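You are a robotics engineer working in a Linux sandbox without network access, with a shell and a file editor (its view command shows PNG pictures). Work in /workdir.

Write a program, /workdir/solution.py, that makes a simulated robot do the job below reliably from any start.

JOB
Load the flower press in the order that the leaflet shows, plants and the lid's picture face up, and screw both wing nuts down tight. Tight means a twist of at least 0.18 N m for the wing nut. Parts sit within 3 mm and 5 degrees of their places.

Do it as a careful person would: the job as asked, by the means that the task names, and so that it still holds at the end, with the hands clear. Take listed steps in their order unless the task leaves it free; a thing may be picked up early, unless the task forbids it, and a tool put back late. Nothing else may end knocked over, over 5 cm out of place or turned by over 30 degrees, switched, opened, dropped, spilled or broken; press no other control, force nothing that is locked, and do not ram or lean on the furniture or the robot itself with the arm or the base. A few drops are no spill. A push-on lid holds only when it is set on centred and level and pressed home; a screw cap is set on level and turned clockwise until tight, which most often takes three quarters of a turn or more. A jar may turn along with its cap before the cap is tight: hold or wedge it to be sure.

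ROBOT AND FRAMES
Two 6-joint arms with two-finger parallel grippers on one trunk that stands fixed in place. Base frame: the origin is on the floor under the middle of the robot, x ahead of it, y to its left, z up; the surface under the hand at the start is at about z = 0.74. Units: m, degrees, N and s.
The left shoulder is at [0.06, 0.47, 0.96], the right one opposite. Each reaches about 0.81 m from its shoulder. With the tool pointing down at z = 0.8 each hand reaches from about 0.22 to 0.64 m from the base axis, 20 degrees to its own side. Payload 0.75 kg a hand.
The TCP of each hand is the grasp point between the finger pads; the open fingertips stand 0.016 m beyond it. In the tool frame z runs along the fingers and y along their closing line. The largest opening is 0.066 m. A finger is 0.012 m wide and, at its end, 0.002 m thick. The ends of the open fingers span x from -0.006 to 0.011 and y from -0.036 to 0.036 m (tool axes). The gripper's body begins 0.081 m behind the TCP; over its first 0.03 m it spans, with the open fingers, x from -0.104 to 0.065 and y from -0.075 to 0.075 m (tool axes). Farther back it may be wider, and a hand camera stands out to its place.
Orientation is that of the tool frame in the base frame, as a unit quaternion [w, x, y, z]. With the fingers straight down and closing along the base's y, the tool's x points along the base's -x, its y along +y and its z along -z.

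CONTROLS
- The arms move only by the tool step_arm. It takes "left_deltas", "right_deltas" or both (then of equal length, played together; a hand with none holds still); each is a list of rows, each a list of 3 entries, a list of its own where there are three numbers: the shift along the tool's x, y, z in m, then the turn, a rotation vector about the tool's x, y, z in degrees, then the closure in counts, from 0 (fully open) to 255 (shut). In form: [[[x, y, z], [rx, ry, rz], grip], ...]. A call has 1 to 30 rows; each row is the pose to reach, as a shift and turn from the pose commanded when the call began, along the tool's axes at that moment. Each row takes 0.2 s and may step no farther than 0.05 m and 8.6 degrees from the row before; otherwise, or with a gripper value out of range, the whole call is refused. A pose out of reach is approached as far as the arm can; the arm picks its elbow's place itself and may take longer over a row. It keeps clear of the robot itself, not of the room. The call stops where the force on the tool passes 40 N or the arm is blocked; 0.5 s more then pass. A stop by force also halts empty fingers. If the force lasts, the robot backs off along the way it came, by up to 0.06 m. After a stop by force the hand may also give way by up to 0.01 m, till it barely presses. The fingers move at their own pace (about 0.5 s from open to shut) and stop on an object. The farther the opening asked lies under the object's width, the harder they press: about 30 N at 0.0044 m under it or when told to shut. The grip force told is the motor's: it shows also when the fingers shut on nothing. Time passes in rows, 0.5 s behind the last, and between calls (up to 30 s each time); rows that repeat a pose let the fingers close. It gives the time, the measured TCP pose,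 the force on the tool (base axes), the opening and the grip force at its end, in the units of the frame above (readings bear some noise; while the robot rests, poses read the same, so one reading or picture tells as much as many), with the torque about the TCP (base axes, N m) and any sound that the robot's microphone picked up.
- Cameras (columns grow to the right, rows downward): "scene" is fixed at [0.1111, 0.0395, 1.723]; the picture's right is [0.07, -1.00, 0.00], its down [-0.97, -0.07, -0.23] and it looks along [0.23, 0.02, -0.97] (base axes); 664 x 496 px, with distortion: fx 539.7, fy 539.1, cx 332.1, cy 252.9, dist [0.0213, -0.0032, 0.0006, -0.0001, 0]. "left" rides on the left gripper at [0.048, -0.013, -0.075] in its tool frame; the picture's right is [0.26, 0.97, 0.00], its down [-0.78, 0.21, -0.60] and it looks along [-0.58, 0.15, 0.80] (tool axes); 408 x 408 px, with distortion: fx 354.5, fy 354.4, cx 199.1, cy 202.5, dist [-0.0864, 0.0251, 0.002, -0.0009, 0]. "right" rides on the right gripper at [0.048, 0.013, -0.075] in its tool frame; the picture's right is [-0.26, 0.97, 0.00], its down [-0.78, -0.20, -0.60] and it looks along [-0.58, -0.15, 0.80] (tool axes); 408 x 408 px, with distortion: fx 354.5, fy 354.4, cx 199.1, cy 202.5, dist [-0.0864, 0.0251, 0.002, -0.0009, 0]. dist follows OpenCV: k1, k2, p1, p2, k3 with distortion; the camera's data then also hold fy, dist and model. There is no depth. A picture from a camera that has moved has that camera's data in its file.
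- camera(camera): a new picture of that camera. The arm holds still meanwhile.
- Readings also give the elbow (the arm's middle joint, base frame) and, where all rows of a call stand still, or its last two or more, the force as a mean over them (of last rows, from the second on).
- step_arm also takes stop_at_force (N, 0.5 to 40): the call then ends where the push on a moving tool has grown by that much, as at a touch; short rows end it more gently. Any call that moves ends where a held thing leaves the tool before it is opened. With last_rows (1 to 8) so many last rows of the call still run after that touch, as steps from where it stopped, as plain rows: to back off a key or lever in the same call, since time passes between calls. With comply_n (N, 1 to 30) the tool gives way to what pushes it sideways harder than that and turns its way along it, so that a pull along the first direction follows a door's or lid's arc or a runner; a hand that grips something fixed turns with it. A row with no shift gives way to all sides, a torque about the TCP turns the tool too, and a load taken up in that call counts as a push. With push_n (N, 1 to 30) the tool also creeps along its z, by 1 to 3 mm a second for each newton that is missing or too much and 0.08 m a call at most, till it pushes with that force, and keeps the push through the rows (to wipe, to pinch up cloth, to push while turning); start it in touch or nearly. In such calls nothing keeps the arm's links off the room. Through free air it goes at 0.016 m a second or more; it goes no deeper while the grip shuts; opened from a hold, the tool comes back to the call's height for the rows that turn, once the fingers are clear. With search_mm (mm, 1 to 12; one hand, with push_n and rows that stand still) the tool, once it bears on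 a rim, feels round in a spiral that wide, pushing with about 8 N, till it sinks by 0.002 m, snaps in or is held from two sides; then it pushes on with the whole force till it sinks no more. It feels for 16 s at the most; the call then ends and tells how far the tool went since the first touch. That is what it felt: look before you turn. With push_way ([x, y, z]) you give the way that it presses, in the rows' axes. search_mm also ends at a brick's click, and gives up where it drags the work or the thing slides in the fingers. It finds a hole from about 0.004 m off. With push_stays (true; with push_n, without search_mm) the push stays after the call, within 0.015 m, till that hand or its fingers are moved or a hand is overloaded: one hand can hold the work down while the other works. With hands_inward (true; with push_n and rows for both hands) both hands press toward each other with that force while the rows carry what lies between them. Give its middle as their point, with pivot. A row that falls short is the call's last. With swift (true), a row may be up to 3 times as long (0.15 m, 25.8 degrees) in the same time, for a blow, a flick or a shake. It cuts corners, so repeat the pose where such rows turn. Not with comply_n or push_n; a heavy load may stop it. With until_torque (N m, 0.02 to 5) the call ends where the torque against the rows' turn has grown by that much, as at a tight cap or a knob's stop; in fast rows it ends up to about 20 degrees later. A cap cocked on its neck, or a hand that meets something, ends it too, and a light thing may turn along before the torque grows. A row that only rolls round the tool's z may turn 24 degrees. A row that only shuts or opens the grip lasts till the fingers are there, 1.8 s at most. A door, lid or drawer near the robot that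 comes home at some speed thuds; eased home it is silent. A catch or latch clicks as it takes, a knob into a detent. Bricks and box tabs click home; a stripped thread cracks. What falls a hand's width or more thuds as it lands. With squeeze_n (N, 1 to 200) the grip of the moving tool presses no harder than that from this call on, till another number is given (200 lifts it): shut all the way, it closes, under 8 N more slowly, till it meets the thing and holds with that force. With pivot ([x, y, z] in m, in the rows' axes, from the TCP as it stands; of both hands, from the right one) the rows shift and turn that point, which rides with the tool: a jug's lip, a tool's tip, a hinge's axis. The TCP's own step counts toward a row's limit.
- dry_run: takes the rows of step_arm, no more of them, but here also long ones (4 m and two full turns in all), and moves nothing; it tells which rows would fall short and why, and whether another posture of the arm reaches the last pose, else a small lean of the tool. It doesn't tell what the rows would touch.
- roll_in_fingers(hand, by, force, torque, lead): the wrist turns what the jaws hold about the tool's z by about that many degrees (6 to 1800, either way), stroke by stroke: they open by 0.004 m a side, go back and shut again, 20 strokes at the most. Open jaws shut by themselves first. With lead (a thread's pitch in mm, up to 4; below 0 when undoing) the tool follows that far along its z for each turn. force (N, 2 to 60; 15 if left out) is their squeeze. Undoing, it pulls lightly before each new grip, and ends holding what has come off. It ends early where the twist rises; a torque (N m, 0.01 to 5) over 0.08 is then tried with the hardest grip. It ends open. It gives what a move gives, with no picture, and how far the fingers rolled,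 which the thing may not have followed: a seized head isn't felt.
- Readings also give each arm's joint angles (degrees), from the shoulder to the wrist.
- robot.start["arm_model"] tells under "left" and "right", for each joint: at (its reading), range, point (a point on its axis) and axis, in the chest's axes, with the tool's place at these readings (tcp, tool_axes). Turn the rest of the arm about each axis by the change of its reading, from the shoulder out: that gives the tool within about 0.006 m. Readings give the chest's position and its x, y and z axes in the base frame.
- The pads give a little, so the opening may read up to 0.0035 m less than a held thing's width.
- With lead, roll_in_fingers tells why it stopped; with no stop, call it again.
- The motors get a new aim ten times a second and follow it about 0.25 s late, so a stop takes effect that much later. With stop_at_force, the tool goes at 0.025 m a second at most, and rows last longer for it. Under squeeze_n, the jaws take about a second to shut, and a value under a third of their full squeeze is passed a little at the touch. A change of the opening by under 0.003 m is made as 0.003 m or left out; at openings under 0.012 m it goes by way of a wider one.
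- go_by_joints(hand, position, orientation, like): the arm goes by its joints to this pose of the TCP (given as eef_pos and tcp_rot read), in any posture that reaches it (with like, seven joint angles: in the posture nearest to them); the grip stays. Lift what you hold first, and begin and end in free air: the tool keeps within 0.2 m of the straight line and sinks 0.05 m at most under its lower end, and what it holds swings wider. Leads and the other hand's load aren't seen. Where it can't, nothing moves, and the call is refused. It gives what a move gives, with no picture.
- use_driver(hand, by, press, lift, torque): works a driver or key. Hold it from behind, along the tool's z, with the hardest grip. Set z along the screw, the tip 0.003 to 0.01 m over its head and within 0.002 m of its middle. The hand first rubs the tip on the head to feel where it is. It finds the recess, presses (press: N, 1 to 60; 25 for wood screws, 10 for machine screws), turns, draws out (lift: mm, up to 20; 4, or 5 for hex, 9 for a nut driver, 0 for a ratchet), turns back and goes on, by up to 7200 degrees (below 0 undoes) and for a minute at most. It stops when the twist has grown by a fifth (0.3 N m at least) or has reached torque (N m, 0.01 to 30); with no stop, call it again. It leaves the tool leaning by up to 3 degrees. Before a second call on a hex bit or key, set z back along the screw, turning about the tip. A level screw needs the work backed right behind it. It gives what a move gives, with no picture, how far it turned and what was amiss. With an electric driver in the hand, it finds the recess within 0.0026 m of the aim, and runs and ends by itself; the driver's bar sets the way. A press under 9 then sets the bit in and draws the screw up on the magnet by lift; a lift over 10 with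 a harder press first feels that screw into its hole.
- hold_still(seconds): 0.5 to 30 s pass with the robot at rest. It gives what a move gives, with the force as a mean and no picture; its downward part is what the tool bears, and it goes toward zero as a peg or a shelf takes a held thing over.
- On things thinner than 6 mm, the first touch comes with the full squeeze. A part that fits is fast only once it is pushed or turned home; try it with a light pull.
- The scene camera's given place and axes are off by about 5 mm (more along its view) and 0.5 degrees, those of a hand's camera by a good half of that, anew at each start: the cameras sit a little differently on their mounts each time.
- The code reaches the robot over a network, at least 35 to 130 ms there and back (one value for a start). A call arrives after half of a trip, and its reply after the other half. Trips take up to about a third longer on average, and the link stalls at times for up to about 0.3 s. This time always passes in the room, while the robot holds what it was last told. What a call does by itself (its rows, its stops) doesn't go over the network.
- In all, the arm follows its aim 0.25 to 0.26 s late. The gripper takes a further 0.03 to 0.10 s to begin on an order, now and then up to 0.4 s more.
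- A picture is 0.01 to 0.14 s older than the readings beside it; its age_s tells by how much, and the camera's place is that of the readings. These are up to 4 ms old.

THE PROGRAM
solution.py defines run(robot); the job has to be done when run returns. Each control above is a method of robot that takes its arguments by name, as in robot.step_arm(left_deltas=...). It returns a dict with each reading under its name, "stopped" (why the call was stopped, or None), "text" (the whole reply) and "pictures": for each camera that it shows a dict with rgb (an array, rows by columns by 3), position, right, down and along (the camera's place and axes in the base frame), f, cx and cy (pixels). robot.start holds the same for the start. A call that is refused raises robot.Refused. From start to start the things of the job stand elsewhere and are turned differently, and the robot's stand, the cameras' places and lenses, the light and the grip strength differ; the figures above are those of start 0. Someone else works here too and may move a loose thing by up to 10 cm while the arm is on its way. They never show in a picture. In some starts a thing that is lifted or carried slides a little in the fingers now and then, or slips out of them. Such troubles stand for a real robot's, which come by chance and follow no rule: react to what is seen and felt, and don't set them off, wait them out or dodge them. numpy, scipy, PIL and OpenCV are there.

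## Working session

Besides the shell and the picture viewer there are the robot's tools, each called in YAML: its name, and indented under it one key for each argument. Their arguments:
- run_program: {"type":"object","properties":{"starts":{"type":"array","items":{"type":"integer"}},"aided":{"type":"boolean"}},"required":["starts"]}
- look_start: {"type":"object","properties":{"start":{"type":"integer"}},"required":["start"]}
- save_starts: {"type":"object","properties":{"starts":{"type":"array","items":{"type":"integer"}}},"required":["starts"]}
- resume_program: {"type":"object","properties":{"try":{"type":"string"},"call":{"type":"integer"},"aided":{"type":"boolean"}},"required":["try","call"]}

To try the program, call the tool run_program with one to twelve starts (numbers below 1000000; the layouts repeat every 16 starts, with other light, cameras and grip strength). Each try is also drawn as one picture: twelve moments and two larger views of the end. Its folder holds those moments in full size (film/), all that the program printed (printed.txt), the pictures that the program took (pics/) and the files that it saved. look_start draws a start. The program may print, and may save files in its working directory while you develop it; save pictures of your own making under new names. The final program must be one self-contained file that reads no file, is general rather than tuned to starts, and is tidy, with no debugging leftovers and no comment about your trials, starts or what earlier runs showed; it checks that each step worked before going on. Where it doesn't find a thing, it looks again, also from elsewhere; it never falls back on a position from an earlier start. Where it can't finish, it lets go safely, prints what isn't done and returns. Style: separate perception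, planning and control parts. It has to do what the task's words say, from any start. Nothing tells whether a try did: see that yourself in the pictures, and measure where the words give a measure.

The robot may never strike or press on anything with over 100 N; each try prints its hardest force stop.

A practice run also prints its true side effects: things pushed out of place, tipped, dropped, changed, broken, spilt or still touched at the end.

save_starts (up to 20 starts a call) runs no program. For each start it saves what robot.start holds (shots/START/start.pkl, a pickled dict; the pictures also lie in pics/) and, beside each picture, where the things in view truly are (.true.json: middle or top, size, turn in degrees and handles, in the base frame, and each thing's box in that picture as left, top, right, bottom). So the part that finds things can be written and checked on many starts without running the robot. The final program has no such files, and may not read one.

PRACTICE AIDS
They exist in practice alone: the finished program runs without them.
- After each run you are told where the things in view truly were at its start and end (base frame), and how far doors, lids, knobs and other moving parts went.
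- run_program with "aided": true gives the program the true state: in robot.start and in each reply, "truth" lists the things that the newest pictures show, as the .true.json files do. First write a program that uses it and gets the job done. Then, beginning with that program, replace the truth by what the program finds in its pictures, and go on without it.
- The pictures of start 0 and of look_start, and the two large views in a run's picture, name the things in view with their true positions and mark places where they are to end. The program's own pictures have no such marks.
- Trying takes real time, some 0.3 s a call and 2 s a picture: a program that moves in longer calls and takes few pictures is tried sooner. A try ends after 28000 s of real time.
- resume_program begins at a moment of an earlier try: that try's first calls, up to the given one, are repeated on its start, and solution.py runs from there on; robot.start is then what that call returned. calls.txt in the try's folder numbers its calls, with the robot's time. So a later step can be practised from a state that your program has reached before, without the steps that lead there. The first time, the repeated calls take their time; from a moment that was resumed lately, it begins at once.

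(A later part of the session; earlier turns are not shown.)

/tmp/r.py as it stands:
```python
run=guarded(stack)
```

```bash
cd /workdir; cat src/50_plan.py src/55_plan_plates.py src/57_plan_nuts.py
```

```text
# ======================================================================================================
# Planning I: room to move, ways through it and places to look from
# ======================================================================================================

TRUNK_SKIN = skin(TRUNK)


class Room:
    """What one arm has to keep clear of, as things stand. The other arm may be given a planned posture."""

    def __init__(self, scene, side, ignore=(), other_q=None, other_arm=True):
        self.scene, self.side, self.hand, self.ignore = scene, side, scene.hands[side], ignore
        self.load = [(solid, thing.local()) for thing in scene.held(side) for solid in thing.shape.solids]
        other = scene.hands[OTHER[side]]
        self.other = other.parts(other_q) if other_arm else []
        self.other += [(solid, other.pose(other_q) @ thing.local())
                       for thing in scene.held(OTHER[side]) for solid in thing.shape.solids if other_arm]
        self.other_skin = skin(self.other) if other_arm else np.array([[0, 0, 9.0]])
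        things = [thing for thing in scene.fixtures + scene.pieces if not thing.carried() and thing not in ignore]
        self.points = [np.array([[0, 0, 9.0]])]
        self.points += [apply(thing.pose(), thing.shape.rim) for thing in things if thing.kind != "board"]
        self.solids = [part for thing in things for part in thing.parts()]
        self.slabs = scene.slabs(ignore)
        self.leaflet = [(LEAFLET, scene.kit())] if scene.board else []
        if scene.base in things:
            self.points.append(skin([(bolt, scene.base.pose()) for bolt in BOLTS]))
        self.points = np.vstack(self.points)

    def near_work(self, parts):
        """The gap between some parts and the table with what lies on it."""
        corners = np.vstack([apply(pose, solid.corners) for solid, pose in parts])
        return min(corners[:, 2].min() - TABLE_Z, clearance(self.solids, corners), clearance(parts, self.points))

    def fits(self, q, gap, fingers=MM):
        """Whether the hand can work at a posture: the fingers close to things, all else well clear."""
        parts = self.hand.parts(q, gap)
        return (self.near_trunk(q) > 0 and self.near_work(parts[:2]) > fingers and self.near_work(parts[2:]) > 0.006
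                and self.near_rest(parts) > 0)

    def near_trunk(self, q):
        """The room that is left between the gripper and the robot's own trunk, as the robot reckons it."""
        parts = gripper_parts(self.hand.kinematics.forward(q), OPEN_GAP)
        return min(clearance(TRUNK, skin(parts)), clearance(parts, TRUNK_SKIN)) - 0.008

    def near_rest(self, parts):
        """The room that is left beyond a safe distance from the leaflet and the other arm."""
        points = skin(parts)
        gap = min(clearance(parts, self.other_skin), clearance(self.other, points)) - 0.02
        return min(gap, clearance(self.leaflet, points) - 0.005)

    def gap(self, q):
        tool = self.hand.pose(q)
        parts = self.hand.parts(q) + [(solid, tool @ pose) for solid, pose in self.load]
        return min(self.near_work(parts), self.near_rest(parts), self.near_trunk(q))

    def straight(self, start, end):
        """The least gap on the way between two postures, along which all joints turn evenly."""
        count = int(np.abs(end - start).max() / (4 * DEG)) + 3
        return min(self.gap(q) for q in between(start, end, np.linspace(0, 1, count)[1:]))

    def route(self, goal, margin=0.02):
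        """Postures to pass on the way to a goal, the goal included."""
        start, kinematics = self.hand.q, self.hand.kinematics
        margin = min(margin, self.gap(start) - MM, self.gap(goal) - MM)
        if self.straight(start, goal) > margin:
            return [goal]
        for attempt in range(60):
            stops = []
            for q in (start, goal):
                tool = self.hand.pose(q)
                inward = unit((kinematics.shoulder - tool[:3, 3]) * [1, 1, 0])
                size = 0.05 + 0.004 * attempt
                away = size * (UP * self.scene.rng.uniform(0.4, 1) + inward * self.scene.rng.uniform(0.1, 1))
                stops.append(self.hand.posture(frame(origin=away + self.scene.rng.normal(0, size / 5, 3)) @ tool))
            if all(q is not None for q in stops):
                way = [start] + stops + [goal]
                if all(self.straight(a, b) > margin for a, b in zip(way, way[1:])):
                    return way[1:]
        raise Trouble("no free way for the %s arm" % self.side)


def camera_poses(target, distances, elevations):
    """Poses of an upright or rolled camera that looks at a target."""
    for distance, elevation, azimuth, roll in itertools.product(distances, elevations, range(-160, 161, 20),
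                                                                (0, -45, 45)):
        yield (frame(origin=target) @ turn(z=azimuth * DEG) @ turn(y=(90 + elevation) * DEG)
               @ turn(z=(roll - 90) * DEG) @ shift(z=-distance))


def viewpoint(room, points, distances, elevations, liking=None):
    """A posture from which the hand's camera sees as many of the points as it can."""
    hand, mount = room.hand, room.scene.cameras[room.side].local()
    options = []
    for camera in camera_poses(points.mean(0), distances, elevations):
        tool = camera @ inverse(mount)
        q = hand.posture(tool, margin=1.0)
        if q is not None:
            local = apply(inverse(camera), points)
            seen = np.all(np.abs(local[:, :2]) < 0.54 * local[:, 2:], 1)
            seen &= ~hidden(room.other + gripper_parts(tool, hand.gap)[:2], camera[:3, 3], points, 3 * MM)
            cost = np.linalg.norm(camera[:3, 3] - points.mean(0)) + 0.03 * np.linalg.norm(q - hand.q)
            options.append((seen.mean() - cost + (liking(camera) if liking else 0), q))
    for _, q in sorted(options, key=lambda option: -option[0]):
        if room.gap(q) > 0.018:
            return q
    return None


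def survey_views(scene, side, scatter):
    """What a hand looks at in a survey, from what distances and elevations: its own half, the other, the middle."""
    own = -1 if side == "left" else 1
    views = [((0.13 * own, -0.05), (0.17, 0.17), (0.40, 0.45), (55, 65, 75)),
             ((-0.10 * own, -0.06), (0.15, 0.16), (0.40, 0.46, 0.52), (45, 55, 65)),
             ((0, -0.01), (0.11, 0.10), (0.28, 0.33), (50, 62))]
    for middle, size, distances, elevations in views:
        points = grid((-1, 1), (-1, 1), 0.5).reshape(-1, 3) * [*size, 0] + [*middle + scene.rng.normal(0, scatter, 2), 0]
        yield apply(scene.kit(), points), distances, elevations


def watching_view(thing, pose):
    """What the other hand looks at while a thing is put on the bolts, and from what distances and elevations."""
    if thing.kind == "nut":
        return pose[:3, 3] + np.r_[ring(0.02, 8, 0.03), ring(0.02, 8)], (0.2, 0.25, 0.3, 0.36, 0.42), (25, 35, 45)
    base = shift(*pose[:2, 3], BASE_Z) @ turn(z=heading(pose))
    return np.r_[apply(pose, thing.shape.points), apply(base, BASE.points)], (0.24, 0.29, 0.34, 0.4), (35, 45, 58)


def parking_posture(scene, side):
    """A posture away from the work, in which the arm hides least of it from the scene camera."""
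    hand, sign = scene.hands[side], 1 if side == "left" else -1
    middle = scene.board.pose()[:2, 3] if scene.board else WORK_MIDDLE
    work = grid((-0.2, 0.2), (-0.3, 0.3), 0.05, BOARD_Z).reshape(-1, 3) + [*middle, 0]
    tools = [shift(0.22, 0.47 * sign, 1.0) @ DOWN, shift(0.05, 0.22 * sign, 1.0) @ turn(z=-sign * np.pi / 2) @ DOWN]
    postures = [hand.kinematics.posture(tool) for tool in tools]
    hides = [hidden(hand.parts(q), scene.cameras["scene"].anchor[:3, 3], work).mean() for q in postures]
    return postures[int(hides[1] < hides[0] - 0.04)]


# ======================================================================================================
# Planning II: which plate to move, where to, and how to hold it
# ======================================================================================================

class Grip:
    """A way to hold a thing: the hand, the tool's pose in the thing's frame, where the thing is to go, its width."""

    def __init__(self, side, tool, goal=None, width=PLATE_WIDTH, cost=0.0):
        self.side, self.tool, self.goal, self.width, self.cost = side, tool, goal, width, cost


def plate_grips(shape):
    """Tool poses across a plate's width, each with its cost. A lean or a place off the middle gives reach."""
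    thick = shape.thickness > 0.008
    depths = [(0.010, 0), (0.007, 1), (0.004, 4)] if thick else [
        (shape.thickness + extra, cost) for extra, cost in ((0.004, 0), (0.002, 1.5), (-0.0002, 5))]
    for lean, offset, half_turn, (depth, cost) in itertools.product(range(-48, 49, 8), range(-60, 61, 15),
                                                                    (0, np.pi), depths):
        tip = shift(offset * MM, 0, 0.0058 * abs(np.sin(lean * DEG)) - depth)
        yield (cost + (lean / 28) ** 2 + (offset / (30 if thick else 45)) ** 2,
               tip @ turn(y=lean * DEG) @ turn(z=half_turn) @ DOWN @ frame(origin=-FINGERTIP))


def working_postures(hand, tool, height=0.05):
    """The postures at a pose and above it, or None if one of them is out of reach."""
    low = hand.posture(tool, margin=0.6)
    high = None if low is None else hand.posture(raised(tool, height), margin=0.0)
    return None if high is None else (low, high)


def plan_carry(scene, plate, goals, start=None, ignore=()):
    """The best grip with which one hand takes a plate to one of the goals, or None."""
    options, start = [], plate.pose() if start is None else start
    for side, hand in scene.hands.items():
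        for cost, tool in plate_grips(plate.shape):
            picking = working_postures(hand, start @ tool)
            for goal in goals if picking else ():
                placing = working_postures(hand, raised(goal @ tool, 0.006))
                if placing:
                    strain = 0.5 * hand.kinematics.strain(picking[0]) + 1.5 * hand.kinematics.strain(placing[0])
                    options.append((Grip(side, tool, goal, cost=cost + strain), picking, placing))
    rooms = {side: Room(scene, side, ignore=[plate, *ignore], other_arm=False) for side in SIDES}
    for grip, picking, placing in sorted(options, key=lambda option: option[0].cost):
        room = rooms[grip.side]
        on_surface = apply(grip.tool, FINGERTIP)[2] > -plate.shape.thickness and plate.shape.thickness < 0.008
        if (room.fits(picking[0], OPEN_GAP, -0.7 * MM if on_surface else MM) and room.fits(picking[1], OPEN_GAP)
                and room.fits(placing[0], OPEN_GAP, 0)):
            return grip
    return None


def plan_load(scene, plate, start=None):
    """The grip that takes a plate onto the stack. Blotters keep their direction; cards and the lid have none."""
    seat = scene.base.pose() @ shift(z=scene.stack_height() + plate.shape.thickness)
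    return plan_carry(scene, plate, [seat] + [seat @ turn(z=np.pi)] * (plate.kind in ("card", "lid")), start)


def intruders(scene, shape, pose, margin=0.0):
    """The loose things that stand over the top face of a slab or a margin around it, the highest first."""
    found = []
    for thing in scene.loose("nut", *PLATES):
        points = apply(inverse(pose) @ thing.pose(), thing.shape.rim)
        over = np.all(np.abs(points[:, :2]) < np.array([shape.length, shape.width]) / 2 + margin, 1)
        if np.any(points[over, 2] > MM):
            found.append(thing)
    return sorted(found, key=lambda thing: -thing.pose()[2, 3])


def on_rest(scene, plate):
    """Whether a plate lies squarely on one of the rests."""
    offs = [inverse(scene.kit() @ place) @ plate.pose() for place in REST_PLACES]
    return any(np.abs(off[:2, 3]).max() < 0.012 and abs(off[0, 0]) > np.cos(8 * DEG)
               and abs(off[2, 3] - plate.shape.thickness) < 1.5 * MM for off in offs)


def plan_put_aside(scene, plate):
    """The grip that takes a plate to a free rest from which it can be loaded later, or None."""
    plans = []
    for place in REST_PLACES:
        rest = scene.kit() @ place
        there = np.linalg.norm((rest - plate.pose())[:2, 3]) < 0.01 and slant(plate.pose()) < DEG
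        press = apply(inverse(rest) @ scene.base.pose(), BASE.rim)
        taken = (set(intruders(scene, plate.shape, raised(rest, -0.012), 0.008)) - {plate}
                 or np.all(np.abs(press[:, :2]) < (0.095, 0.042), 1).any())
        for half_turn in () if there or taken else (0, np.pi):
            goal = rest @ shift(z=plate.shape.thickness) @ turn(z=half_turn)
            first = plan_carry(scene, plate, [goal])
            second = first and plan_load(scene, plate, goal)
            if second:
                plans.append((first.cost + second.cost, first))
    return min(plans, key=lambda plan: plan[0])[1] if plans else None


# ======================================================================================================
# Planning III: how to stand a nut up, which hand turns it, and where the press stands for that
# ======================================================================================================

WINGS_WIDTH, HUB_WIDTH, LEEWAY = 0.040, 0.012, 0.010
TURNING_REACH = 0.575  # up to here, seen from above, a hand works well straight down
LANE = 0.030  # so far the press can slide toward either row of rests


def pad_margin(points):
    """How far points of the tool frame lie inside the rim of the finger pads."""
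    back = FINGERTIP[2] - points[..., 2]
    return np.minimum(back, 0.00575 + 0.18 * back - np.abs(points[..., 0] - FINGERTIP[0]))


def tool_axes(closing, lean):
    along = rotation(closing * lean) @ unit(closing * closing[2] - UP)
    return np.c_[np.cross(closing, along), closing, along]


def tip_grip(room, pose, axes):
    """A tool pose that closes on both wing tips of a nut, as well inside the pads as the floor lets it."""
    tips, across = apply(pose, NUT.TIPS), unit(np.cross(axes[:, 1], UP))
    down = unit(axes[:, 1] * axes[2, 1] - UP)
    offsets = np.array([a * across + d * down for a in range(-8, 9) for d in np.arange(0, 9, 0.25)]) * MM
    origins = tips.mean(0) - axes @ FINGERTIP + offsets
    ends = [(x, side * (WINGS_WIDTH / 2 + y), 0.016) for x in (-0.002, 0.0095) for side in (-1, 1)
            for y in (0, LEEWAY / 2 + 0.002)]
    corners = (origins[:, None] + ends @ axes.T).reshape(-1, 3)
    clear = (corners[:, 2] - floor(room.slabs, corners, MM)).reshape(len(origins), -1).min(1) > 0.3 * MM
    margins = np.where(clear, pad_margin((tips - origins[:, None]) @ axes).min(1), -1)
    best = (np.minimum(margins, 0.0055) - 0.01 * np.linalg.norm(offsets, axis=1)).argmax()
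    return frame(axes, origins[best]), margins[best]


def workable(room, tool, width):
    """The cost of working at a tool pose with the fingers a little wider than this, or None if that cannot be."""
    postures = working_postures(room.hand, tool, 0.04)
    if postures and room.fits(postures[0], width + LEEWAY, 0.1 * MM) and room.fits(postures[1], width + LEEWAY):
        return 0.5 * room.hand.kinematics.strain(postures[0]) + (slant(tool @ DOWN) / (35 * DEG)) ** 2
    return None


def wing_grips(room, pose):
    """Workable grips on a nut's wing tips."""
    grips, wings = [], pose[:3, 0]
    slope = np.arcsin(wings[2])
    slopes = {slope - np.clip(slope, -ease, ease) for ease in (0, 7 * DEG, 14 * DEG)} if abs(slope) > 4 * DEG else {0}
    for sign, lean in itertools.product((1, -1), range(-54, 55, 6)):
        closings = [sign * (np.cos(s) * unit(wings * [1, 1, 0]) + np.sin(s) * UP) for s in slopes]
        tool, margin = max((tip_grip(room, pose, tool_axes(c, lean * DEG)) for c in closings), key=lambda g: g[1])
        cost = workable(room, tool, WINGS_WIDTH) if margin > -0.3 * MM else None
        if cost is not None:
            grips.append(Grip(room.side, inverse(pose) @ tool, None, WINGS_WIDTH, cost + 2 / (1 + margin / MM)))
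    return grips


def hub_grips(room, pose):
    """Workable grips on a nut's hub: on its flanks if it stands; if it lies, on its two ends above the wings."""
    standing = slant(pose) < 10 * DEG
    closing, width = (pose[:3, 1], HUB_WIDTH + 0.004) if standing else (pose[:3, 2], HUB_WIDTH)
    grips = []
    for sign, lean in itertools.product((1, -1), range(-40, 41, 10)) if abs(closing[2]) < 0.55 else ():
        axes = tool_axes(sign * closing, lean * DEG)
        fingertip = apply(pose, (0, 0, HUB_WIDTH / 2)) + (0.001 if standing else -0.003) * axes[:, 2]
        tool = frame(axes, fingertip - axes @ FINGERTIP)
        cost = workable(room, tool, width)
        if cost is not None and (standing or abs(axes[:, 0] @ pose[:3, 1]) < 0.35):
            grips.append(Grip(room.side, inverse(pose) @ tool, None, width, cost + 4))
    return grips


def free_spots(room):
    """Level places, beside the lane of the press, where a nut has room around it."""
    others = [thing.pose()[:3, 3] for thing in room.scene.loose("nut") if thing not in room.ignore]
    spots = []
    for x, y in itertools.product((-0.2, -0.14, -0.085, 0, 0.085, 0.14, 0.2), (-0.21, -0.175, -0.131, -0.087)):
        around = apply(room.scene.kit(), np.r_[[[x, y, 0]], ring(0.0125, 8) + [x, y, 0]])
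        heights = floor(room.slabs, around)
        level = np.ptp(heights) < 0.5 * MM and heights[0] < REST_Z + 0.5 * MM
        if level and floor(room.slabs, around, 0.008).max() < heights[0] + 0.5 * MM:
            spot = np.r_[around[0, :2], heights[0]]
            if all(np.linalg.norm(other - spot) > 0.06 for other in others):
                spots.append(spot)
    return spots


def resting_on(spot, attitude):
    """The pose of a nut in this attitude that just touches the floor, with its middle over a spot."""
    middle = attitude[:3, :3] @ NUT.middle
    return frame(attitude[:3, :3], spot - [middle[0], middle[1], apply(attitude, NUT.corners)[:, 2].min()])


def upright_goals(room, turner, most):
    """Upright poses for a nut, each with its cost; best are those in reach of the hand that is to turn it.

    A nut that leans a little drops onto its foot, so leans of up to most degrees are allowed.
    """
    goals = []
    for spot in free_spots(room):
        reach, narrow = room.scene.hands[turner].distance(spot), spot[2] > BOARD_Z + MM
        cost = 2 * abs(reach - 0.42) + (3 + 20 * (reach - TURNING_REACH)) * (reach > TURNING_REACH - 0.015)
        for yaw, lean in itertools.product(range(0, 360, 15), range(-most, most + 1, 7)):
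            attitude = turn(z=yaw * DEG) @ turn(x=lean * DEG)
            goals.append((cost + (lean / (8 if narrow else 12)) ** 2 + narrow, resting_on(spot, attitude)))
    return goals


def lying_goals(room, turner):
    """Poses of a nut lying on its hub, each with its cost; best point their wings to the hand that is to turn it."""
    goals, hand = [], room.scene.hands[turner]
    for spot, yaw in itertools.product(free_spots(room), range(0, 360, 30)):
        pose = resting_on(spot, turn(z=yaw * DEG) @ turn(x=90 * DEG))
        toward = pose[:3, 2] @ unit((hand.kinematics.shoulder - spot) * [1, 1, 0])
        if spot[2] < BOARD_Z + MM:
            goals.append((6 * abs(hand.distance(spot) - 0.48) + 1 - toward, pose))
    return goals


def set_downs(room, grips, goals):
    """For each goal that can be reached, the cheapest of some grips on a nut with that goal; the cheapest first."""
    costs, poses = np.array([cost for cost, _ in goals]), np.array([pose for _, pose in goals]).reshape(-1, 4, 4)
    palm, arm, pairs = np.vstack([solid.corners for solid in PALM]), room.hand.kinematics, []
    for grip in grips:
        tools = poses @ grip.tool
        corners = palm @ tools[:, :3, :3].transpose(0, 2, 1) + tools[:, None, :3, 3]
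        wrists = tools[:, :3, :3] @ arm.wrist_in_tool + tools[:, :3, 3]
        hopeful = ((corners[..., 2].min(1) > TABLE_Z + 0.005) & (TRUNK[0][0].distance(corners).min(1) > 0)
                   & (np.linalg.norm(wrists - arm.shoulder, axis=1) < arm.upper + arm.fore))
        leans = np.arccos(np.clip(-tools[:, 2, 2], -1, 1))
        pairs += [(grip.cost + costs[i] + (leans[i] / (35 * DEG)) ** 2, grip, i) for i in np.flatnonzero(hopeful)]
    reached = set()
    for cost, grip, i in sorted(pairs, key=lambda pair: pair[0]):
        tool = raised(poses[i] @ grip.tool, MM)
        if i not in reached and room.hand.posture(tool, margin=1.0) is not None \
                and workable(room, tool, grip.width) is not None:
            reached.add(i)
            yield Grip(room.side, grip.tool, poses[i], grip.width, cost)


def plan_nut_move(scene, nut, turner):
    """The next pick and place on the way to having a nut upright for the hand that is to turn it, or None.

    A nut that cannot be stood up well from where it lies is first laid where, and how, it can.
    """
    rooms = [Room(scene, side, ignore=[nut], other_arm=False) for side in SIDES]

    def moves(pose, goals):
        return heapq.merge(*[set_downs(room, wing_grips(room, pose) + hub_grips(room, pose), goals) for room in rooms],
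                           key=lambda grip: grip.cost)

    upright = upright_goals(rooms[0], turner, 21)
    direct = next(moves(nut.pose(), upright), None)
    for grip in () if direct else itertools.islice(moves(nut.pose(), lying_goals(rooms[0], turner)), 30):
        spot = np.r_[apply(grip.goal, NUT.middle)[:2], apply(grip.goal, NUT.corners)[:, 2].min()]
        at_rest = [resting_on(spot, frame(grip.goal[:3, :3]) @ turn(x=6 * DEG) @ turn(z=roll * DEG)) for roll in (11, -11)]
        if all(next(moves(pose, upright), None) for pose in at_rest):
            return grip
    return direct or next(moves(nut.pose(), upright_goals(rooms[0], turner, 28)), None)


def turning_grips(side):
    """The two grips from straight above on the wing tips of an upright nut."""
    return [Grip(side, shift(z=0.005) @ turn(z=yaw) @ DOWN @ frame(origin=-FINGERTIP), width=WINGS_WIDTH)
            for yaw in (np.pi / 2, -np.pi / 2)]


def plan_nut_pick(scene, nut, side):
    """The grip with which a hand takes a loose nut to a bolt; None unless it stands upright beside the lane."""
    room, pose = Room(scene, side, ignore=[nut], other_arm=False), nut.pose()
    if slant(pose) > 6 * DEG or abs(apply(inverse(scene.kit()), pose[:3, 3])[1]) < 0.075:
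        return None
    costs = [(workable(room, pose @ grip.tool, grip.width), grip) for grip in turning_grips(side)]
    return min((entry for entry in costs if entry[0] is not None), key=lambda entry: entry[0], default=(0, None))[1]


def match_nuts(scene, sides):
    """Loose nuts for these hands to turn, one each: ready ones if there are any, else the nearest."""
    def cost(nuts):
        return sum(scene.hands[side].distance(nut.pose()[:3, 3]) + (not plan_nut_pick(scene, nut, side))
                   for side, nut in zip(sides, nuts))

    return min(itertools.permutations(scene.loose("nut"), len(sides)), key=cost)


def plan_nut_start(scene, nut, bolt, side):
    """The pose of a held nut on a bolt's tip, in the base's frame, at which the wrist is wound well back."""
    def cost(place):
        q = scene.hands[side].posture(scene.base.pose() @ place @ inverse(nut.local()))
        return np.inf if q is None else abs(q[5] - 135 * DEG)

    return min((shift(*HOLES[bolt, :2], BOLT_Z - BASE_Z) @ turn(z=yaw * DEG) for yaw in range(0, 360, 10)), key=cost)


def plan_wound_grip(scene, nut, side):
    """The grip on a nut that leaves the wrist the longer stroke."""
    def roll(grip):
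        q = scene.hands[side].posture(nut.pose() @ grip.tool)
        return -np.inf if q is None else q[5]

    return max(turning_grips(side), key=roll)


def bolt_reach(scene, bolt, side, base):
    return scene.hands[side].distance(apply(base, HOLES[bolt]))


def plan_turning(scene):
    """For each bolt the hand that turns its nut, and the place in the kit's frame where the press stands meanwhile."""
    places = sorted((shift(x, y) for x in np.arange(-13, 14) * 0.01 for y in (0, -LANE / 2, -LANE)),
                    key=lambda place: np.linalg.norm(place[:3, 3]))

    def excess(bolt, side, place):
        slid = place is not places[0]
        return max(bolt_reach(scene, bolt, side, scene.kit() @ place) - TURNING_REACH + 0.015 * slid, 0)

    def cost(bolts, side, place):
        return np.linalg.norm(place[:3, 3]) + 20 * sum(excess(bolt, side, place) for bolt in bolts)

    options = list(itertools.product(SIDES, places))
    apart = [min(options, key=lambda option: cost([bolt], *option)) for bolt in (0, 1)]
    return [min(options, key=lambda option: cost([0, 1], *option))] * 2 if apart[0][0] == apart[1][0] else apart


def plan_slide(scene, goal):
    """A grip on the lid that slides the press toward a pose, as far as one hand can, or None."""
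    lid, start = scene.stack[-1], scene.base.pose()
    for share in (1, 0.5):
        end = nudged(start, twist_to(goal, start) * [share, share, 0, 0, 0, 1])
        grip = plan_carry(scene, lid, [end @ lid.local()], ignore=[scene.base] + scene.stack)
        if grip:
            return grip
    return None
```

```bash
cd /workdir; cat dev/dbg.py dev/env.py dev/r.py dev/p1.py; ls runs | tail -30; df -h /workdir | tail -1
```

```text
# ---------------- debugging aids
import pickle, time, traceback
np.set_printoptions(precision=1, suppress=True, linewidth=200)
KIND={'corrugated card':'card','pansy blotter':'pansy','fern blotter':'fern','flower press lid':'lid','wing nut':'nut','flower press base':'base'}
def md(t): return t/spread(1,1)
DBG=dict(n=0,truth=None,calls=0,save=True,depth=0,t=0)
def log(*a):
    with open('log.txt','a') as f: print('%4d %4.0f'%(DBG['calls'],DBG['t']),' '*DBG['depth'],*a,file=f)
_print=print
def print(*a,**k):
    _print(*a,**k)
    if not k: log('PRINT',*a)
def draw(view,fit=None,sc=2):
    im=cv2.resize((255*(view.image[:,:,::-1]/255)**.75).astype(np.uint8),None,fx=sc,fy=sc,interpolation=cv2.INTER_CUBIC)
    for e in (fit.edges if fit else []):
        if not len(e.points): continue
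        u=view.project(apply(e.thing.pose(),e.points))
        for q,o in zip(u,fit.agreeing[e.thing]): cv2.circle(im,tuple(np.round(((q+.5)*sc-.5)*16).astype(int)),14,(255,255,0) if o else (255,0,255),-1,cv2.LINE_AA,4)
    return im
def _view(self,name):
    r=self.robot.camera(camera=name);DBG['calls']+=1;t=r.get('truth');DBG['truth']=(t['things'] if isinstance(t,dict) else t) or []
    if DBG.get('rec') is not None: DBG['rec'].append(dict(cam=name,pic=r['pictures'][name],q={s:h.q for s,h in self.scene.hands.items()},gap={s:h.gap for s,h in self.scene.hands.items()},truth=DBG['truth']))
    v=View(r['pictures'][name],self.scene.cameras[name]);v.name=name;DBG['n']+=1;v.n=DBG['calls'];v.truth=DBG['truth'];return v
Rig.view=_view
_call=Rig.call
def call(self,name,**a):
    DBG['calls']+=1;r=_call(self,name,**a);DBG['t']=r['time_s'];return r
Rig.call=call
def vs_truth(sc,things,T):
    out=[];b=[t for t in T if t['name']=='flower press board']
    off=np.r_[np.array(b[0]['centre'][:2])-sc.board.pose()[:2,3],0] if b else DBG.get('off',np.zeros(3));DBG['off']=off
    for p in things:
        c=apply(p.pose(),NUT.middle if p.kind=='nut' else (0,0,.011) if p.kind=='base' else (0,0,-p.shape.thickness/2))+off
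        C=[t for t in T if KIND.get(t['name'])==p.kind]
        if not C: continue
        t=min(C,key=lambda t:np.linalg.norm(t['centre']-c))
        out.append('%s%s y%.0f t%.0f/%d'%(p.kind,((c-t['centre'])/MM).round().astype(int),wrapped(heading(p.pose())-t['yaw']*DEG,np.pi)/DEG,slant(p.pose())/DEG,t['tilt']))
    return ' '.join(out)
_reg=Scene.register
def reg(self,view,*a,**k):
    f=_reg(self,view,*a,**k)
    log('pic',view.name,'FAILED' if f is None else '%.2f %d | '%f.share()+' '.join('%s %d/%d'%(t.kind,*c) for t,c in f.support.items() if c[1]>14 and t.kind not in('rest','board')))
    if DBG['save']: cv2.imwrite('v%04d_%s.jpg'%(view.n,view.name),draw(view,f,1.5),[cv2.IMWRITE_JPEG_QUALITY,85])
    return f
Scene.register=reg
_follow=Scene.follow
def follow(self,views,doubts):
    try: _follow(self,views,doubts)
    finally:
        if views[0].truth: log('  vs',vs_truth(self,doubts,[t for v in views for t in v.truth]))
Scene.follow=follow
class _P(pickle.Pickler):
    def persistent_id(self,o):
        for k,v in _SH.items():
            if o is v: return k
        if isinstance(o,type) and globals().get(o.__name__) is o and o.__module__==Scene.__module__: return o.__name__
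_SH=dict(NUT=NUT,BASE=BASE,BOARD=BOARD,REST=REST,**{'PLATES["%s"]'%k:v for k,v in PLATES.items()})
class _U(pickle.Unpickler):
    def persistent_load(self,k): return eval(k,globals())
def dump(job,name):
    with open(name+'.pkl','wb') as f: _P(f).dump((job.scene,{s:(a.command,a.bias,a.closure) for s,a in job.arms.items()},{k:v for k,v in job.__dict__.items() if k not in('rig','scene','arms')},DBG['calls']))
def short(a):
    if isinstance(a,Thing): return '%s@%s'%(a.kind,(a.pose()[:3,3]/MM).round().astype(int))+(' t%.0f'%(slant(a.pose())/DEG))
    if isinstance(a,Grip): return 'grip(%s w%.0f lean%.0f x%.0f c%.1f)'%(a.side,a.width/MM,slant(a.tool@DOWN)/DEG,apply(a.tool,FINGERTIP)[0]/MM,a.cost)+('->%s t%.0f lean%.0f'%((a.goal[:3,3]/MM).round().astype(int),slant(a.goal)/DEG,slant(a.goal@a.tool@DOWN)/DEG) if a.goal is not None else '')
    if isinstance(a,np.ndarray): return str(a[:3,3]/MM) if a.shape==(4,4) else ''
    return str(a) if isinstance(a,(str,int,float,bool,np.bool_)) else ''
def traced(cls,*names):
    for name in names:
        def wrap(fn,name):
            def f(self,*a,**k):
                log(name.upper(),*[short(x) for x in a]);DBG['depth']+=2
                try: r=fn(self,*a,**k)
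                except Trouble as e:
                    log('!!',str(e)[:200]);raise
                finally: DBG['depth']-=2
                if name in('survey','examine'):
                    log('=>',*[short(p) for p in [self.scene.base]+self.scene.pieces if p not in self.scene.stack and (name=='survey' or p is a[0])])
                    if DBG['truth']: log('  vs',vs_truth(self.scene,[p for p in self.scene.pieces if p not in self.scene.stack and (name=='survey' or p is a[0])],DBG.get('scene_truth',[])if name=='survey' else DBG['truth']))
                if name in('_search','seat','stroke','tighten','find_press'): log('->',r)
                return r
            return f
        setattr(cls,name,wrap(getattr(cls,name),name))
traced(Worker,'survey','examine','take','set_down','hold_over_bolts','recover')
traced(Job,'load','move_nut','start_nut','screw_down','stroke','tighten','slide_press','put_aside')
traced(Scene,'_search','seat','find_press')
_survey=Worker.survey
def survey(self,*a,**k):
    name='survey%04d'%DBG['calls'];dump(self,name);DBG['rec']=[]
    try: _survey(self,*a,**k)
    finally: pickle.dump(DBG['rec'],open(name+'_views.pkl','wb'));DBG['rec']=None
Worker.survey=survey
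_f2=Scene._fit_to
def _ft(self,sights,things):
    r=_f2(self,sights,things)
    if len(things)==1 and things[0] not in self.pieces: log('pic cand',short(things[0]),'share %.2f'%r)
    return r
Scene._fit_to=_ft
_v2=Rig.view
def _view2(self,name):
    v=_v2(self,name)
    if name=='scene': DBG['scene_truth']=v.truth
    return v
Rig.view=_view2
_misses=Worker.misses
def misses(self,*a):
    m=_misses(self,*a);log('miss',m.ravel()/MM);return m
Worker.misses=misses
_twist=Arm.twist
def twist(self):
    t=_twist(self)
    if DBG.get('tw')!=DBG['calls']: DBG['tw']=DBG['calls'];log('twist %.2f roll %.0f gap %.1f'%(t,self.hand.q[5]/DEG,self.hand.gap/MM),self.rig.reply[self.side+'_ft_force'])
    return t
Arm.twist=twist
_step=Job.step
def step(self):
    dump(self,'s%04d'%DBG['calls']);t0=time.time();_step(self)
Job.step=step
_send=Arm.send
def send(self,poses,**o):
    try: _send(self,poses,**o)
    finally:
        r=self.rig.reply;extra=' '.join(l for l in r['text'].split('\n') if not (l.startswith('stops so far') and not r['stopped']) and not l.startswith(('left_','right_','time_s','chest','left joints allow','right joints allow')))[:300]
        with open('moves.txt','a') as f: f.write('%d %s n%d q %s cmd-q %s F %s gap %.1f %s\n'%(DBG['calls'],self.side[0],len(poses),self.hand.q/DEG,(self.kinematics.posture(poses[-1])-self.hand.q)/DEG,r[self.side+'_ft_force'],self.hand.gap*1000,extra))
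        if extra.strip(): log('TEXT',extra[:200])
Arm.send=send
_run=run
def run(robot):
    t0=time.time()
    try: _run(robot)
    except Exception: print(traceback.format_exc()[-900:])
    print('calls',DBG['calls'],'robot s %.0f'%DBG['t'],'real s %.0f'%(time.time()-t0))
def resume_from(path):
    def init(self,robot):
        self.rig=rig=Rig.__new__(Rig);rig.robot=robot;rig.scene,A,rest,DBG['calls']=_U(open(path,'rb')).load();rig.reply=robot.start;rig.arms={s:Arm(rig,s) for s in SIDES}
        for s,a in rig.arms.items(): a.command,a.bias,a.closure=A[s]
        self.scene,self.arms=rig.scene,rig.arms;self.__dict__.update(rest);keep=set(self.examined);survey=Job.survey
        def once(self,*a,**k): Job.survey=survey;self.examined|=keep
        Job.survey=once
    Job.__init__=init
import glob,pickle,sys,time,os
import numpy as np
for f in sorted(glob.glob('/workdir/src/*.py')): exec(compile(open(f).read(),f,'exec'))
np.set_printoptions(precision=2,suppress=True,linewidth=220)
KIND={'corrugated card':'card','pansy blotter':'pansy','fern blotter':'fern','flower press lid':'lid'}
def things_of(t): return t['things'] if isinstance(t,dict) else t
def data(s): return pickle.load(open(glob.glob(f'/workdir/runs/011_start{s}/data.pkl')[0],'rb'))
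STARTS=[0,1,2,4,5,6,8,9,13,14,15,40]
def draw(view,fit=None,sc=2,box=None):
    im=cv2.resize((255*(view.image[:,:,::-1]/255)**.75).astype(np.uint8),None,fx=sc,fy=sc,interpolation=cv2.INTER_CUBIC)
    for e in (fit.edges if fit else []):
        if not len(e.points): continue
        u=view.project(apply(e.thing.pose(),e.points));ok=e.found&(abs(e.misses(view.camera.pose(),e.thing.pose()))<1)
        for q,o in zip(u,ok): cv2.circle(im,tuple(np.round(((q+.5)*sc-.5)*16).astype(int)),14,(255,255,0) if o else (255,0,255),-1,cv2.LINE_AA,4)
    return im
def sheet(ims,cols,out='/workdir/view/m.png'):
    H=max(i.shape[0] for i in ims);W=max(i.shape[1] for i in ims);M=np.zeros(((len(ims)+cols-1)//cols*H,cols*W,3),np.uint8)
    for k,i in enumerate(ims): M[k//cols*H:k//cols*H+i.shape[0],k%cols*W:k%cols*W+i.shape[1]]=i
    cv2.imwrite(out,M)
def md(t): return t/spread(1,1)
class _U(pickle.Unpickler):
    def persistent_load(self,k): return eval(k,globals())
def load(p): return _U(open(p,'rb')).load()
resume_from('/workdir/runs/029_start6/s0500.pkl')
exec(open('/workdir/dev/n1.py').read().split("if __name__")[0])
def true_pose(t,kind,hint=None):
    sh=PLATES[kind];P=shift(*t['centre'])@turn(z=t['yaw']*DEG)
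    return P@shift(z=sh.thickness/2)
def full(s,err=(0,0,0)):
    sc,T=layout(s)
    for t in T:
        k=KIND.get(t['name'])
        if k:
            P=true_pose(t,k)
            if t['tilt']>3:
                P=shift(*t['centre'])@turn(z=t['yaw']*DEG)@TILT.get((s,k),turn(y=-t['tilt']*DEG))@shift(z=PLATES[k].thickness/2)
            sc._add(k,P,spread(1,1))
        if t['name']=='wing nut':
            c=np.array(t['centre']);sc._add('nut',resting_on(np.r_[c[:2],floor(sc.slabs(sc.pieces),c[None])[0]],turn(z=t['yaw']*DEG)@turn(x=t['tilt']*DEG)),spread(1,1))
    for h in sc.hands.values(): sc.belief.mean[h.stand[:3]]=err
    return sc
TILT={}
def gs(sc,g,p):
    h=sc.hands[g.side];e=lambda P:(h.posture(P@g.tool,-1)[2])/DEG
    return '%s l%.0f x%.0f d%.0f e%.0f/%.0f c%.1f'%(g.side[0],slant(g.tool@DOWN)/DEG,apply(g.tool,FINGERTIP)[0]/MM,-apply(g.tool,FINGERTIP)[2]/MM,e(p),e(g.goal),g.cost)
class Fake(Job):
    def __init__(self,sc): self.scene=sc;self.out=[];self.examined=set()
    def load(self,g,p):
        self.out.append('%s[%s]'%(p.kind,gs(self.scene,g,p.pose())));p.put(g.goal,spread(1,1));assert self.scene.seat(p)
    def take(self,p,g): self.out.append('aside %s[%s]->%s'%(p.kind,gs(self.scene,g,p.pose()) if p.kind!='nut' else '',((inverse(self.scene.kit())@g.goal)[:3,3]/MM).round().astype(int)))
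    def set_down(self,p,g): p.put(g.goal,spread(1,1))
    def survey(self,*a): pass
    def examine(self,n): pass
def sim(sc):
    j=Fake(sc);t0=time.time()
    try:
        for _ in range(16):
            if len(sc.stack)<6: j.step_plates()
    except Trouble as e: j.out.append('!!! %s'%e)
    return ' '.join(j.out)+' %.0fs'%(time.time()-t0)
if __name__=='__main__':
    for s in map(int,sys.argv[1:]): print(s,sim(full(s)),flush=True)
019_start6
020_start6
021_start6
022_start6
023_start6
024_start6
025_start6
026_start6
027_start6
028_start6
029_start6
030_start6
031_start6
032_start6
033_start1
033_start2
033_start4
033_start5
033_start6
033_start8
034_start2
034_start4
035_start4
036_start4
037_start2
037_start4
038_start1
038_start2
038_start4
039_start2
/dev/vda        252G  3.7G   78G   5% /
```

```bash
cd /workdir; cat dev/x1.py; for s in 5 6; do echo == $s; grep -v " pic " runs/033_start$s/log.txt | cut -c1-150 | head -90; done
```

```text
def run(robot):
    rig=Rig(robot);arm=rig.arms['left'];K=arm.kinematics
    q0=np.radians([25,60,46,31.5,66,-71.5]);arm.sweep([q0]);arm.sweep([q0])
    for s,e,p in ((64,38,70),(66,34,70),(67,32,70),(68,30,70),(69,28,70),(69.7,27,70),(70.5,25,70),(71.5,23,70),(68,20,70),(68,16,70),(60,46,66)):
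        q=np.radians([15,s,e,31.5,p,-71.5]);P=K.forward(q)
        try: arm.play([P]);t=''
        except Trouble as x: t=[l for l in rig.reply['text'].split('\n') if 'reach' in l or 'stop' in l]
        print(s,e,P[2,3].round(3),(arm.hand.q/DEG).round(1),t)
== 5
   0    0  SURVEY
  23   70    FIND_PRESS 
  23   70    -> True
  23   70  => base@[458 163 758] t0 card@[369 277 759] t0 card@[541 279 759] t0 card@[282 277 759] t0 pansy@[284  47 757] t0 lid@[372 -24 767] t10 nut
  23   70    vs card[-1  0  0] y1 t0/0 card[-1  2  0] y1 t0/0 card[-1  0  0] y0 t0/0 pansy[1 0 0] y0 t0/0 lid[1 0 0] y1 t10/10 nut[-2  2 -1] y3 t111/1
  23   70  LOAD grip(left w56 lean0 x0 c0.8)->[458 163 762] t0 lean0 card@[369 277 759] t0
  23   70    TAKE card@[369 277 759] t0 grip(left w56 lean0 x0 c0.8)->[458 163 762] t0 lean0
  28  105        vs card[-1  0  0] y1 t0/0
  30  108        vs card[-1  0  0] y1 t0/0
  37  116        vs card[-1  0  0] y0 t0/0
  37  116    HOLD_OVER_BOLTS card@[369 277 804] t0 grip(left w56 lean0 x0 c0.8)->[458 163 762] t0 lean0 [ 0. -0. 38.] 
  43  134        vs base[1 0 0] y0 t0/0 card[ 1  0 -1] y0 t1/0
  60  164        vs card[0 0 0] y0 t0/0
  60  164      miss [-0.7 -0.7  2.8 -0.7 -0.4  2.9]
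  69  184        vs card[1 0 0] y0 t0/0
  69  184      miss [ 0.   0.   3.2  0.  -0.1  3. ]
  69  184    miss [ 0.   0.   3.2  0.  -0.1  3. ]
  72  186      vs card[0 0 0] y0 t0/0 base[1 1 0] y0 t0/0
  72  186    miss [ 0.4  0.2 -2.9  0.4  0.2 -3.1]
  77  193      vs card[0 1 0] y0 t0/0 base[0 1 0] y0 t0/0
  77  193    SEAT card@[457 163 762] t0
  77  193    -> True
  77  193  LOAD grip(left w56 lean0 x0 c0.8)->[457 164 764] t0 lean0 pansy@[283  47 757] t0
  77  193    TAKE pansy@[283  47 757] t0 grip(left w56 lean0 x0 c0.8)->[457 164 764] t0 lean0
  84  216        vs pansy[1 0 0] y1 t0/0
  86  218        vs pansy[1 0 0] y1 t0/0
  93  226        vs pansy[ 1 -1  0] y0 t0/0
  93  226    HOLD_OVER_BOLTS pansy@[283  48 801] t0 grip(left w56 lean0 x0 c0.8)->[457 164 764] t0 lean0 [ 0.  0. 36.] 
  99  244        vs base[0 1 0] y1 t0/0 pansy[0 1 1] y1 t4/1
 108  260        vs pansy[1 1 0] y1 t0/4
 108  260      miss [ 0.6 -0.5  3.7  0.6 -0.6  2.6]
 112  266        vs pansy[0 0 0] y1 t2/4
 112  266      miss [ 0.4 -0.4  4.1  0.4  0.1  3.7]
 112  266    miss [ 0.4 -0.4  4.1  0.4  0.1  3.7]
 115  269      vs pansy[0 1 0] y1 t4/4 base[0 1 0] y1 t0/0
 115  269    miss [ 0.8  0.3 -5.9  0.7  0.7 -0.9]
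 116  271    HOLD_OVER_BOLTS pansy@[455 165 791] t4 grip(left w56 lean0 x0 c0.8)->[457 164 764] t0 lean0 [ 0.  -0.9 36. ] 
 118  271        vs base[1 1 0] y1 t0/0 pansy[0 0 0] y1 t4/4
 128  291        vs pansy[0 1 0] y1 t0/0
 128  291      miss [ 0.   0.1  2.6  0.  -0.   3.2]
 128  291    miss [ 0.  -0.8  2.6  0.  -0.9  3.2]
 131  294      vs pansy[0 1 0] y1 t1/0 base[1 0 0] y1 t0/0
 131  294    miss [ 0.1 -0.7 -3.8  0.1 -0.7 -2.7]
 136  301      vs pansy[1 1 0] y0 t0/0 base[0 1 0] y1 t0/0
 136  301    SEAT pansy@[457 164 764] t0
 136  301    -> True
 136  301  LOAD grip(left w56 lean0 x0 c0.9)->[457 164 768] t0 lean0 card@[541 279 759] t0
 136  301    TAKE card@[541 279 759] t0 grip(left w56 lean0 x0 c0.9)->[457 164 768] t0 lean0
 143  323        vs card[0 1 0] y1 t0/0
 145  325        vs card[0 1 0] y1 t0/0
 152  333        vs card[-1  2 -1] y1 t0/0
 152  333    HOLD_OVER_BOLTS card@[543 280 802] t0 grip(left w56 lean0 x0 c0.9)->[457 164 768] t0 lean0 [ 0.  0. 38.] 
 158  352        vs base[0 1 0] y1 t0/0 card[1 1 0] y1 t1/1
 171  376        vs card[0 0 0] y1 t0/0
 171  376      miss [-0.3 -0.6  2.5 -0.3 -0.5  2.6]
 178  391        vs card[1 0 0] y-0 t0/0
 178  391      miss [ 0.  -0.   3.3  0.   0.1  3.6]
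 178  391    miss [ 0.  -0.   3.3  0.   0.1  3.6]
 181  394      vs card[1 1 0] y-0 t0/0 base[0 1 0] y1 t0/0
 181  394    miss [ 0.4  0.2 -3.5  0.3  0.4 -3. ]
 186  400      vs card[1 1 0] y-0 t0/0 base[0 1 0] y1 t0/0
 186  400    SEAT card@[458 164 768] t0
 186  400    -> True
 186  400  PUT_ASIDE lid@[373 -24 767] t10
 186  400    TAKE lid@[373 -24 767] t10 grip(right w56 lean8 x0 c1.1)->[283  47 767] t0 lean8
 194  448        vs lid[1 0 0] y1 t10/10
 196  450        vs lid[1 0 0] y1 t10/10
 204  459        vs lid[ 2  1 -1] y1 t9/9
 204  459    SET_DOWN lid@[373 -24 809] t9 grip(right w56 lean8 x0 c1.1)->[283  47 767] t0 lean8
 206  462        vs lid[1 0 0] y1 t0/0
 211  470  SURVEY
 233  534    FIND_PRESS 
 233  534    -> True
 233  534  => base@[457 164 758] t0 fern@[373  48 757] t0 card@[281 277 759] t0 lid@[284  47 767] t0 nut@[449 389 755] t107 nut@[454 -86 746] t86
 233  534    vs fern[1 0 0] y1 t0/0 card[-1 -1  0] y1 t0/0 lid[ 1 -2  0] y1 t0/0 nut[-2  2 -1] y2 t107/118 nut[2 1 0] y-6 t86/96
 233  534  LOAD grip(left w56 lean0 x0 c0.9)->[457 164 770] t0 lean0 fern@[373  48 757] t0
 233  534    TAKE fern@[373  48 757] t0 grip(left w56 lean0 x0 c0.9)->[457 164 770] t0 lean0
 238  562        vs fern[1 0 0] y1 t0/0
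 240  564        vs fern[1 0 0] y1 t0/0
 247  572        vs fern[1 0 0] y0 t0/0
 247  572    HOLD_OVER_BOLTS fern@[373  49 800] t0 grip(left w56 lean0 x0 c0.9)->[457 164 770] t0 lean0 [ 0. -0. 36.] 
 253  589        vs base[1 1 0] y1 t0/0 fern[0 1 1] y0 t2/0
 260  601        vs fern[-1  0  1] y1 t1/2
 260  601      miss [ 0.6 -0.7  2.1  0.6 -0.6  2.2]
 269  620        vs fern[0 1 1] y1 t1/1
 269  620      miss [ 0.2  0.   2.9  0.2 -0.1  3.1]
 269  620    miss [ 0.2  0.   2.9  0.2 -0.1  3.1]
 272  622      vs fern[0 1 0] y1 t2/2 base[1 1 0] y1 t0/0
 272  622    miss [ 0.2 -0.2 -3.9  0.2 -0.7 -3.7]
 277  629      vs fern[0 1 0] y1 t0/0 base[1 1 0] y1 t0/0
== 6
   0    0  SURVEY
  23   60    FIND_PRESS 
  23   60    -> True
  23   60  => base@[505 204 758] t0 card@[330 319 759] t0 card@[590 318 759] t0 card@[418 319 759] t0 pansy@[330  89 757] t0 fern@[418  89 757] t0 lid
  23   60    vs card[0 0 0] y-0 t0/0 card[0 0 0] y0 t0/0 card[0 0 0] y-1 t0/0 pansy[0 0 0] y-0 t0/0 fern[-1  0  0] y-0 t0/0 lid[-1  0  0] y-0 t0/0 nut
  23   60  LOAD grip(left w56 lean0 x0 c0.9)->[505 204 762] t0 lean0 card@[418 319 759] t0
  23   60    TAKE card@[418 319 759] t0 grip(left w56 lean0 x0 c0.9)->[505 204 762] t0 lean0
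  28   96        vs card[0 0 0] y-1 t0/0
  30   99        vs card[0 0 0] y-1 t0/0
  37  107        vs card[0 0 0] y-0 t0/0
  37  107    HOLD_OVER_BOLTS card@[421 320 805] t0 grip(left w56 lean0 x0 c0.9)->[505 204 762] t0 lean0 [ 0.  0. 38.] 
  42  120        vs base[0 0 0] y-0 t0/0 card[ 0 -2  0] y-0 t0/0
  49  131        vs card[ 0 -1 -1] y-0 t0/0
  49  131      miss [ 0.2  0.1  2.9  0.2 -0.   3.5]
  49  131    miss [ 0.2  0.1  2.9  0.2 -0.   3.5]
  52  134      vs card[ 0 -1 -1] y-0 t0/0 base[0 0 0] y-0 t0/0
  52  134    miss [ 0.5  0.7 -4.3  0.5  0.2 -3.6]
  57  140      vs card[ 0 -1  0] y-0 t0/0 base[0 0 0] y-0 t0/0
  57  140    SEAT card@[505 205 762] t0
  57  140    -> True
  57  140  LOAD grip(left w56 lean0 x0 c0.9)->[504 204 764] t0 lean0 pansy@[329  89 757] t0
  57  140    TAKE pansy@[329  89 757] t0 grip(left w56 lean0 x0 c0.9)->[504 204 764] t0 lean0
  63  154        vs pansy[0 0 0] y-0 t0/0
  65  156        vs pansy[0 0 0] y-0 t0/0
  72  164        vs pansy[ 0 -1  0] y-0 t1/1
  72  164    HOLD_OVER_BOLTS pansy@[327  91 800] t1 grip(left w56 lean0 x0 c0.9)->[504 204 764] t0 lean0 [-0.  0. 36.] 
  77  177        vs base[1 0 0] y-0 t0/0 pansy[ 0 -1  0] y0 t1/1
  84  187        vs pansy[0 0 0] y0 t0/0
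  84  187      miss [-0.1 -0.5  3.2 -0.1 -0.3  3.1]
  89  195        vs pansy[0 0 0] y0 t0/0
  89  195      miss [ 0.  -0.3  3.9  0.  -0.1  3.9]
  89  195    miss [ 0.  -0.3  3.9  0.  -0.1  3.9]
  92  197      vs pansy[0 0 0] y0 t0/0 base[1 0 0] y0 t0/0
  92  197    miss [ 0.2 -0.2 -3.7  0.2 -0.1 -3.7]
  97  204      vs pansy[0 0 0] y0 t0/0 base[0 0 0] y0 t0/0
  97  204    SEAT pansy@[505 204 764] t0
  97  204    -> True
  97  204  LOAD grip(left w56 lean0 x0 c0.9)->[504 204 768] t0 lean0 card@[330 319 759] t0
  97  204    TAKE card@[330 319 759] t0 grip(left w56 lean0 x0 c0.9)->[504 204 768] t0 lean0
 103  222        vs card[0 0 0] y-0 t0/0
 105  224        vs card[0 0 0] y-0 t0/0
 114  234        vs card[0 0 0] y-0 t0/0
 114  234    HOLD_OVER_BOLTS card@[329 319 806] t0 grip(left w56 lean0 x0 c0.9)->[504 204 768] t0 lean0 [ 0.  0. 38.] 
 119  246        vs base[0 0 0] y-0 t0/0 card[ 1 -1 -1] y-0 t0/0
 127  259        vs card[ 0 -2  0] y0 t0/0
 127  259      miss [-0.2 -0.5  2.6 -0.2  0.   2.6]
 136  277        vs card[ 1 -1  0] y-0 t0/0
 136  277      miss [0.1 0.6 3.4 0.1 0.5 3.7]
 136  277    miss [0.1 0.6 3.4 0.1 0.5 3.7]
 139  280      vs card[ 1 -1 -1] y-0 t0/0 base[0 0 0] y-0 t0/0
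 139  280    miss [ 0.3  0.8 -3.2  0.3  0.8 -2.9]
 144  286      vs card[ 0 -1  0] y0 t0/0 base[0 0 0] y-0 t0/0
 144  286    SEAT card@[505 204 768] t0
 144  286    -> True
 144  286  LOAD grip(left w56 lean0 x0 c0.9)->[504 204 770] t0 lean0 fern@[417  89 757] t0
 144  286    TAKE fern@[417  89 757] t0 grip(left w56 lean0 x0 c0.9)->[504 204 770] t0 lean0
 150  301        vs fern[0 0 0] y0 t0/0
 152  303        vs fern[0 0 0] y0 t0/0
 162  313        vs fern[0 0 0] y-0 t0/0
 162  313    HOLD_OVER_BOLTS fern@[416  90 800] t0 grip(left w56 lean0 x0 c0.9)->[504 204 770] t0 lean0 [-0.  0. 36.] 
 167  325        vs base[0 0 0] y0 t0/0 fern[ 0 -1  0] y0 t1/1
 172  333        vs fern[0 0 0] y0 t0/0
 172  333      miss [ 0.5 -0.1  3.7  0.5 -0.   4.2]
 177  342        vs fern[0 0 0] y0 t0/0
 177  342      miss [0.  0.1 3.3 0.  0.3 3.9]
 177  342    miss [0.  0.1 3.3 0.  0.3 3.9]
 180  344      vs fern[0 0 0] y0 t0/0 base[0 0 0] y-0 t0/0
 180  344    miss [ 0.2  0.3 -4.1  0.2  0.4 -3.4]
 185  350      vs fern[0 0 0] y0 t0/0 base[0 0 0] y-0 t0/0
 185  350    SEAT fern@[504 204 770] t0
 185  350    -> True
 185  350  LOAD grip(left w56 lean0 x0 c1.1)->[504 204 774] t0 lean0 card@[589 319 759] t0
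 185  350    TAKE card@[589 319 759] t0 grip(left w56 lean0 x0 c1.1)->[504 204 774] t0 lean0
 191  363        vs card[0 0 0] y0 t0/0
 193  365        vs card[0 0 0] y0 t0/0
 203  376        vs card[0 0 1] y0 t0/0
 203  376    HOLD_OVER_BOLTS card@[587 320 802] t0 grip(left w56 lean0 x0 c1.1)->[504 204 774] t0 lean0 [ 0.  0. 38.] 
 208  389        vs base[0 0 0] y-0 t0/0 card[ 0 -2  0] y0 t1/1
 228  425        vs card[ 0 -1  0] y0 t0/0
 228  425      miss [ 0.3 -0.4  3.4  0.3  0.1  3.5]
 228  425    miss [ 0.3 -0.4  3.4  0.3  0.1  3.5]
 231  428      vs card[ 0 -1 -1] y0 t0/0 base[0 0 0] y-0 t0/0
 231  428    miss [ 0.8 -0.  -3.1  0.8  0.6 -2.8]
 236  434      vs card[ 0 -1  0] y0 t0/0 base[0 0 0] y-0 t0/0
 236  434    SEAT card@[504 204 774] t0
 236  434    -> True
 236  434  LOAD grip(left w56 lean32 x-45 c4.9)->[504 204 786] t0 lean32 lid@[589  89 767] t0
 236  434    TAKE lid@[589  89 767] t0 grip(left w56 lean32 x-45 c4.9)->[504 204 786] t0 lean32
 243  454        vs lid[0 0 0] y-0 t0/0
 245  456        vs lid[0 0 0] y-0 t0/0
```

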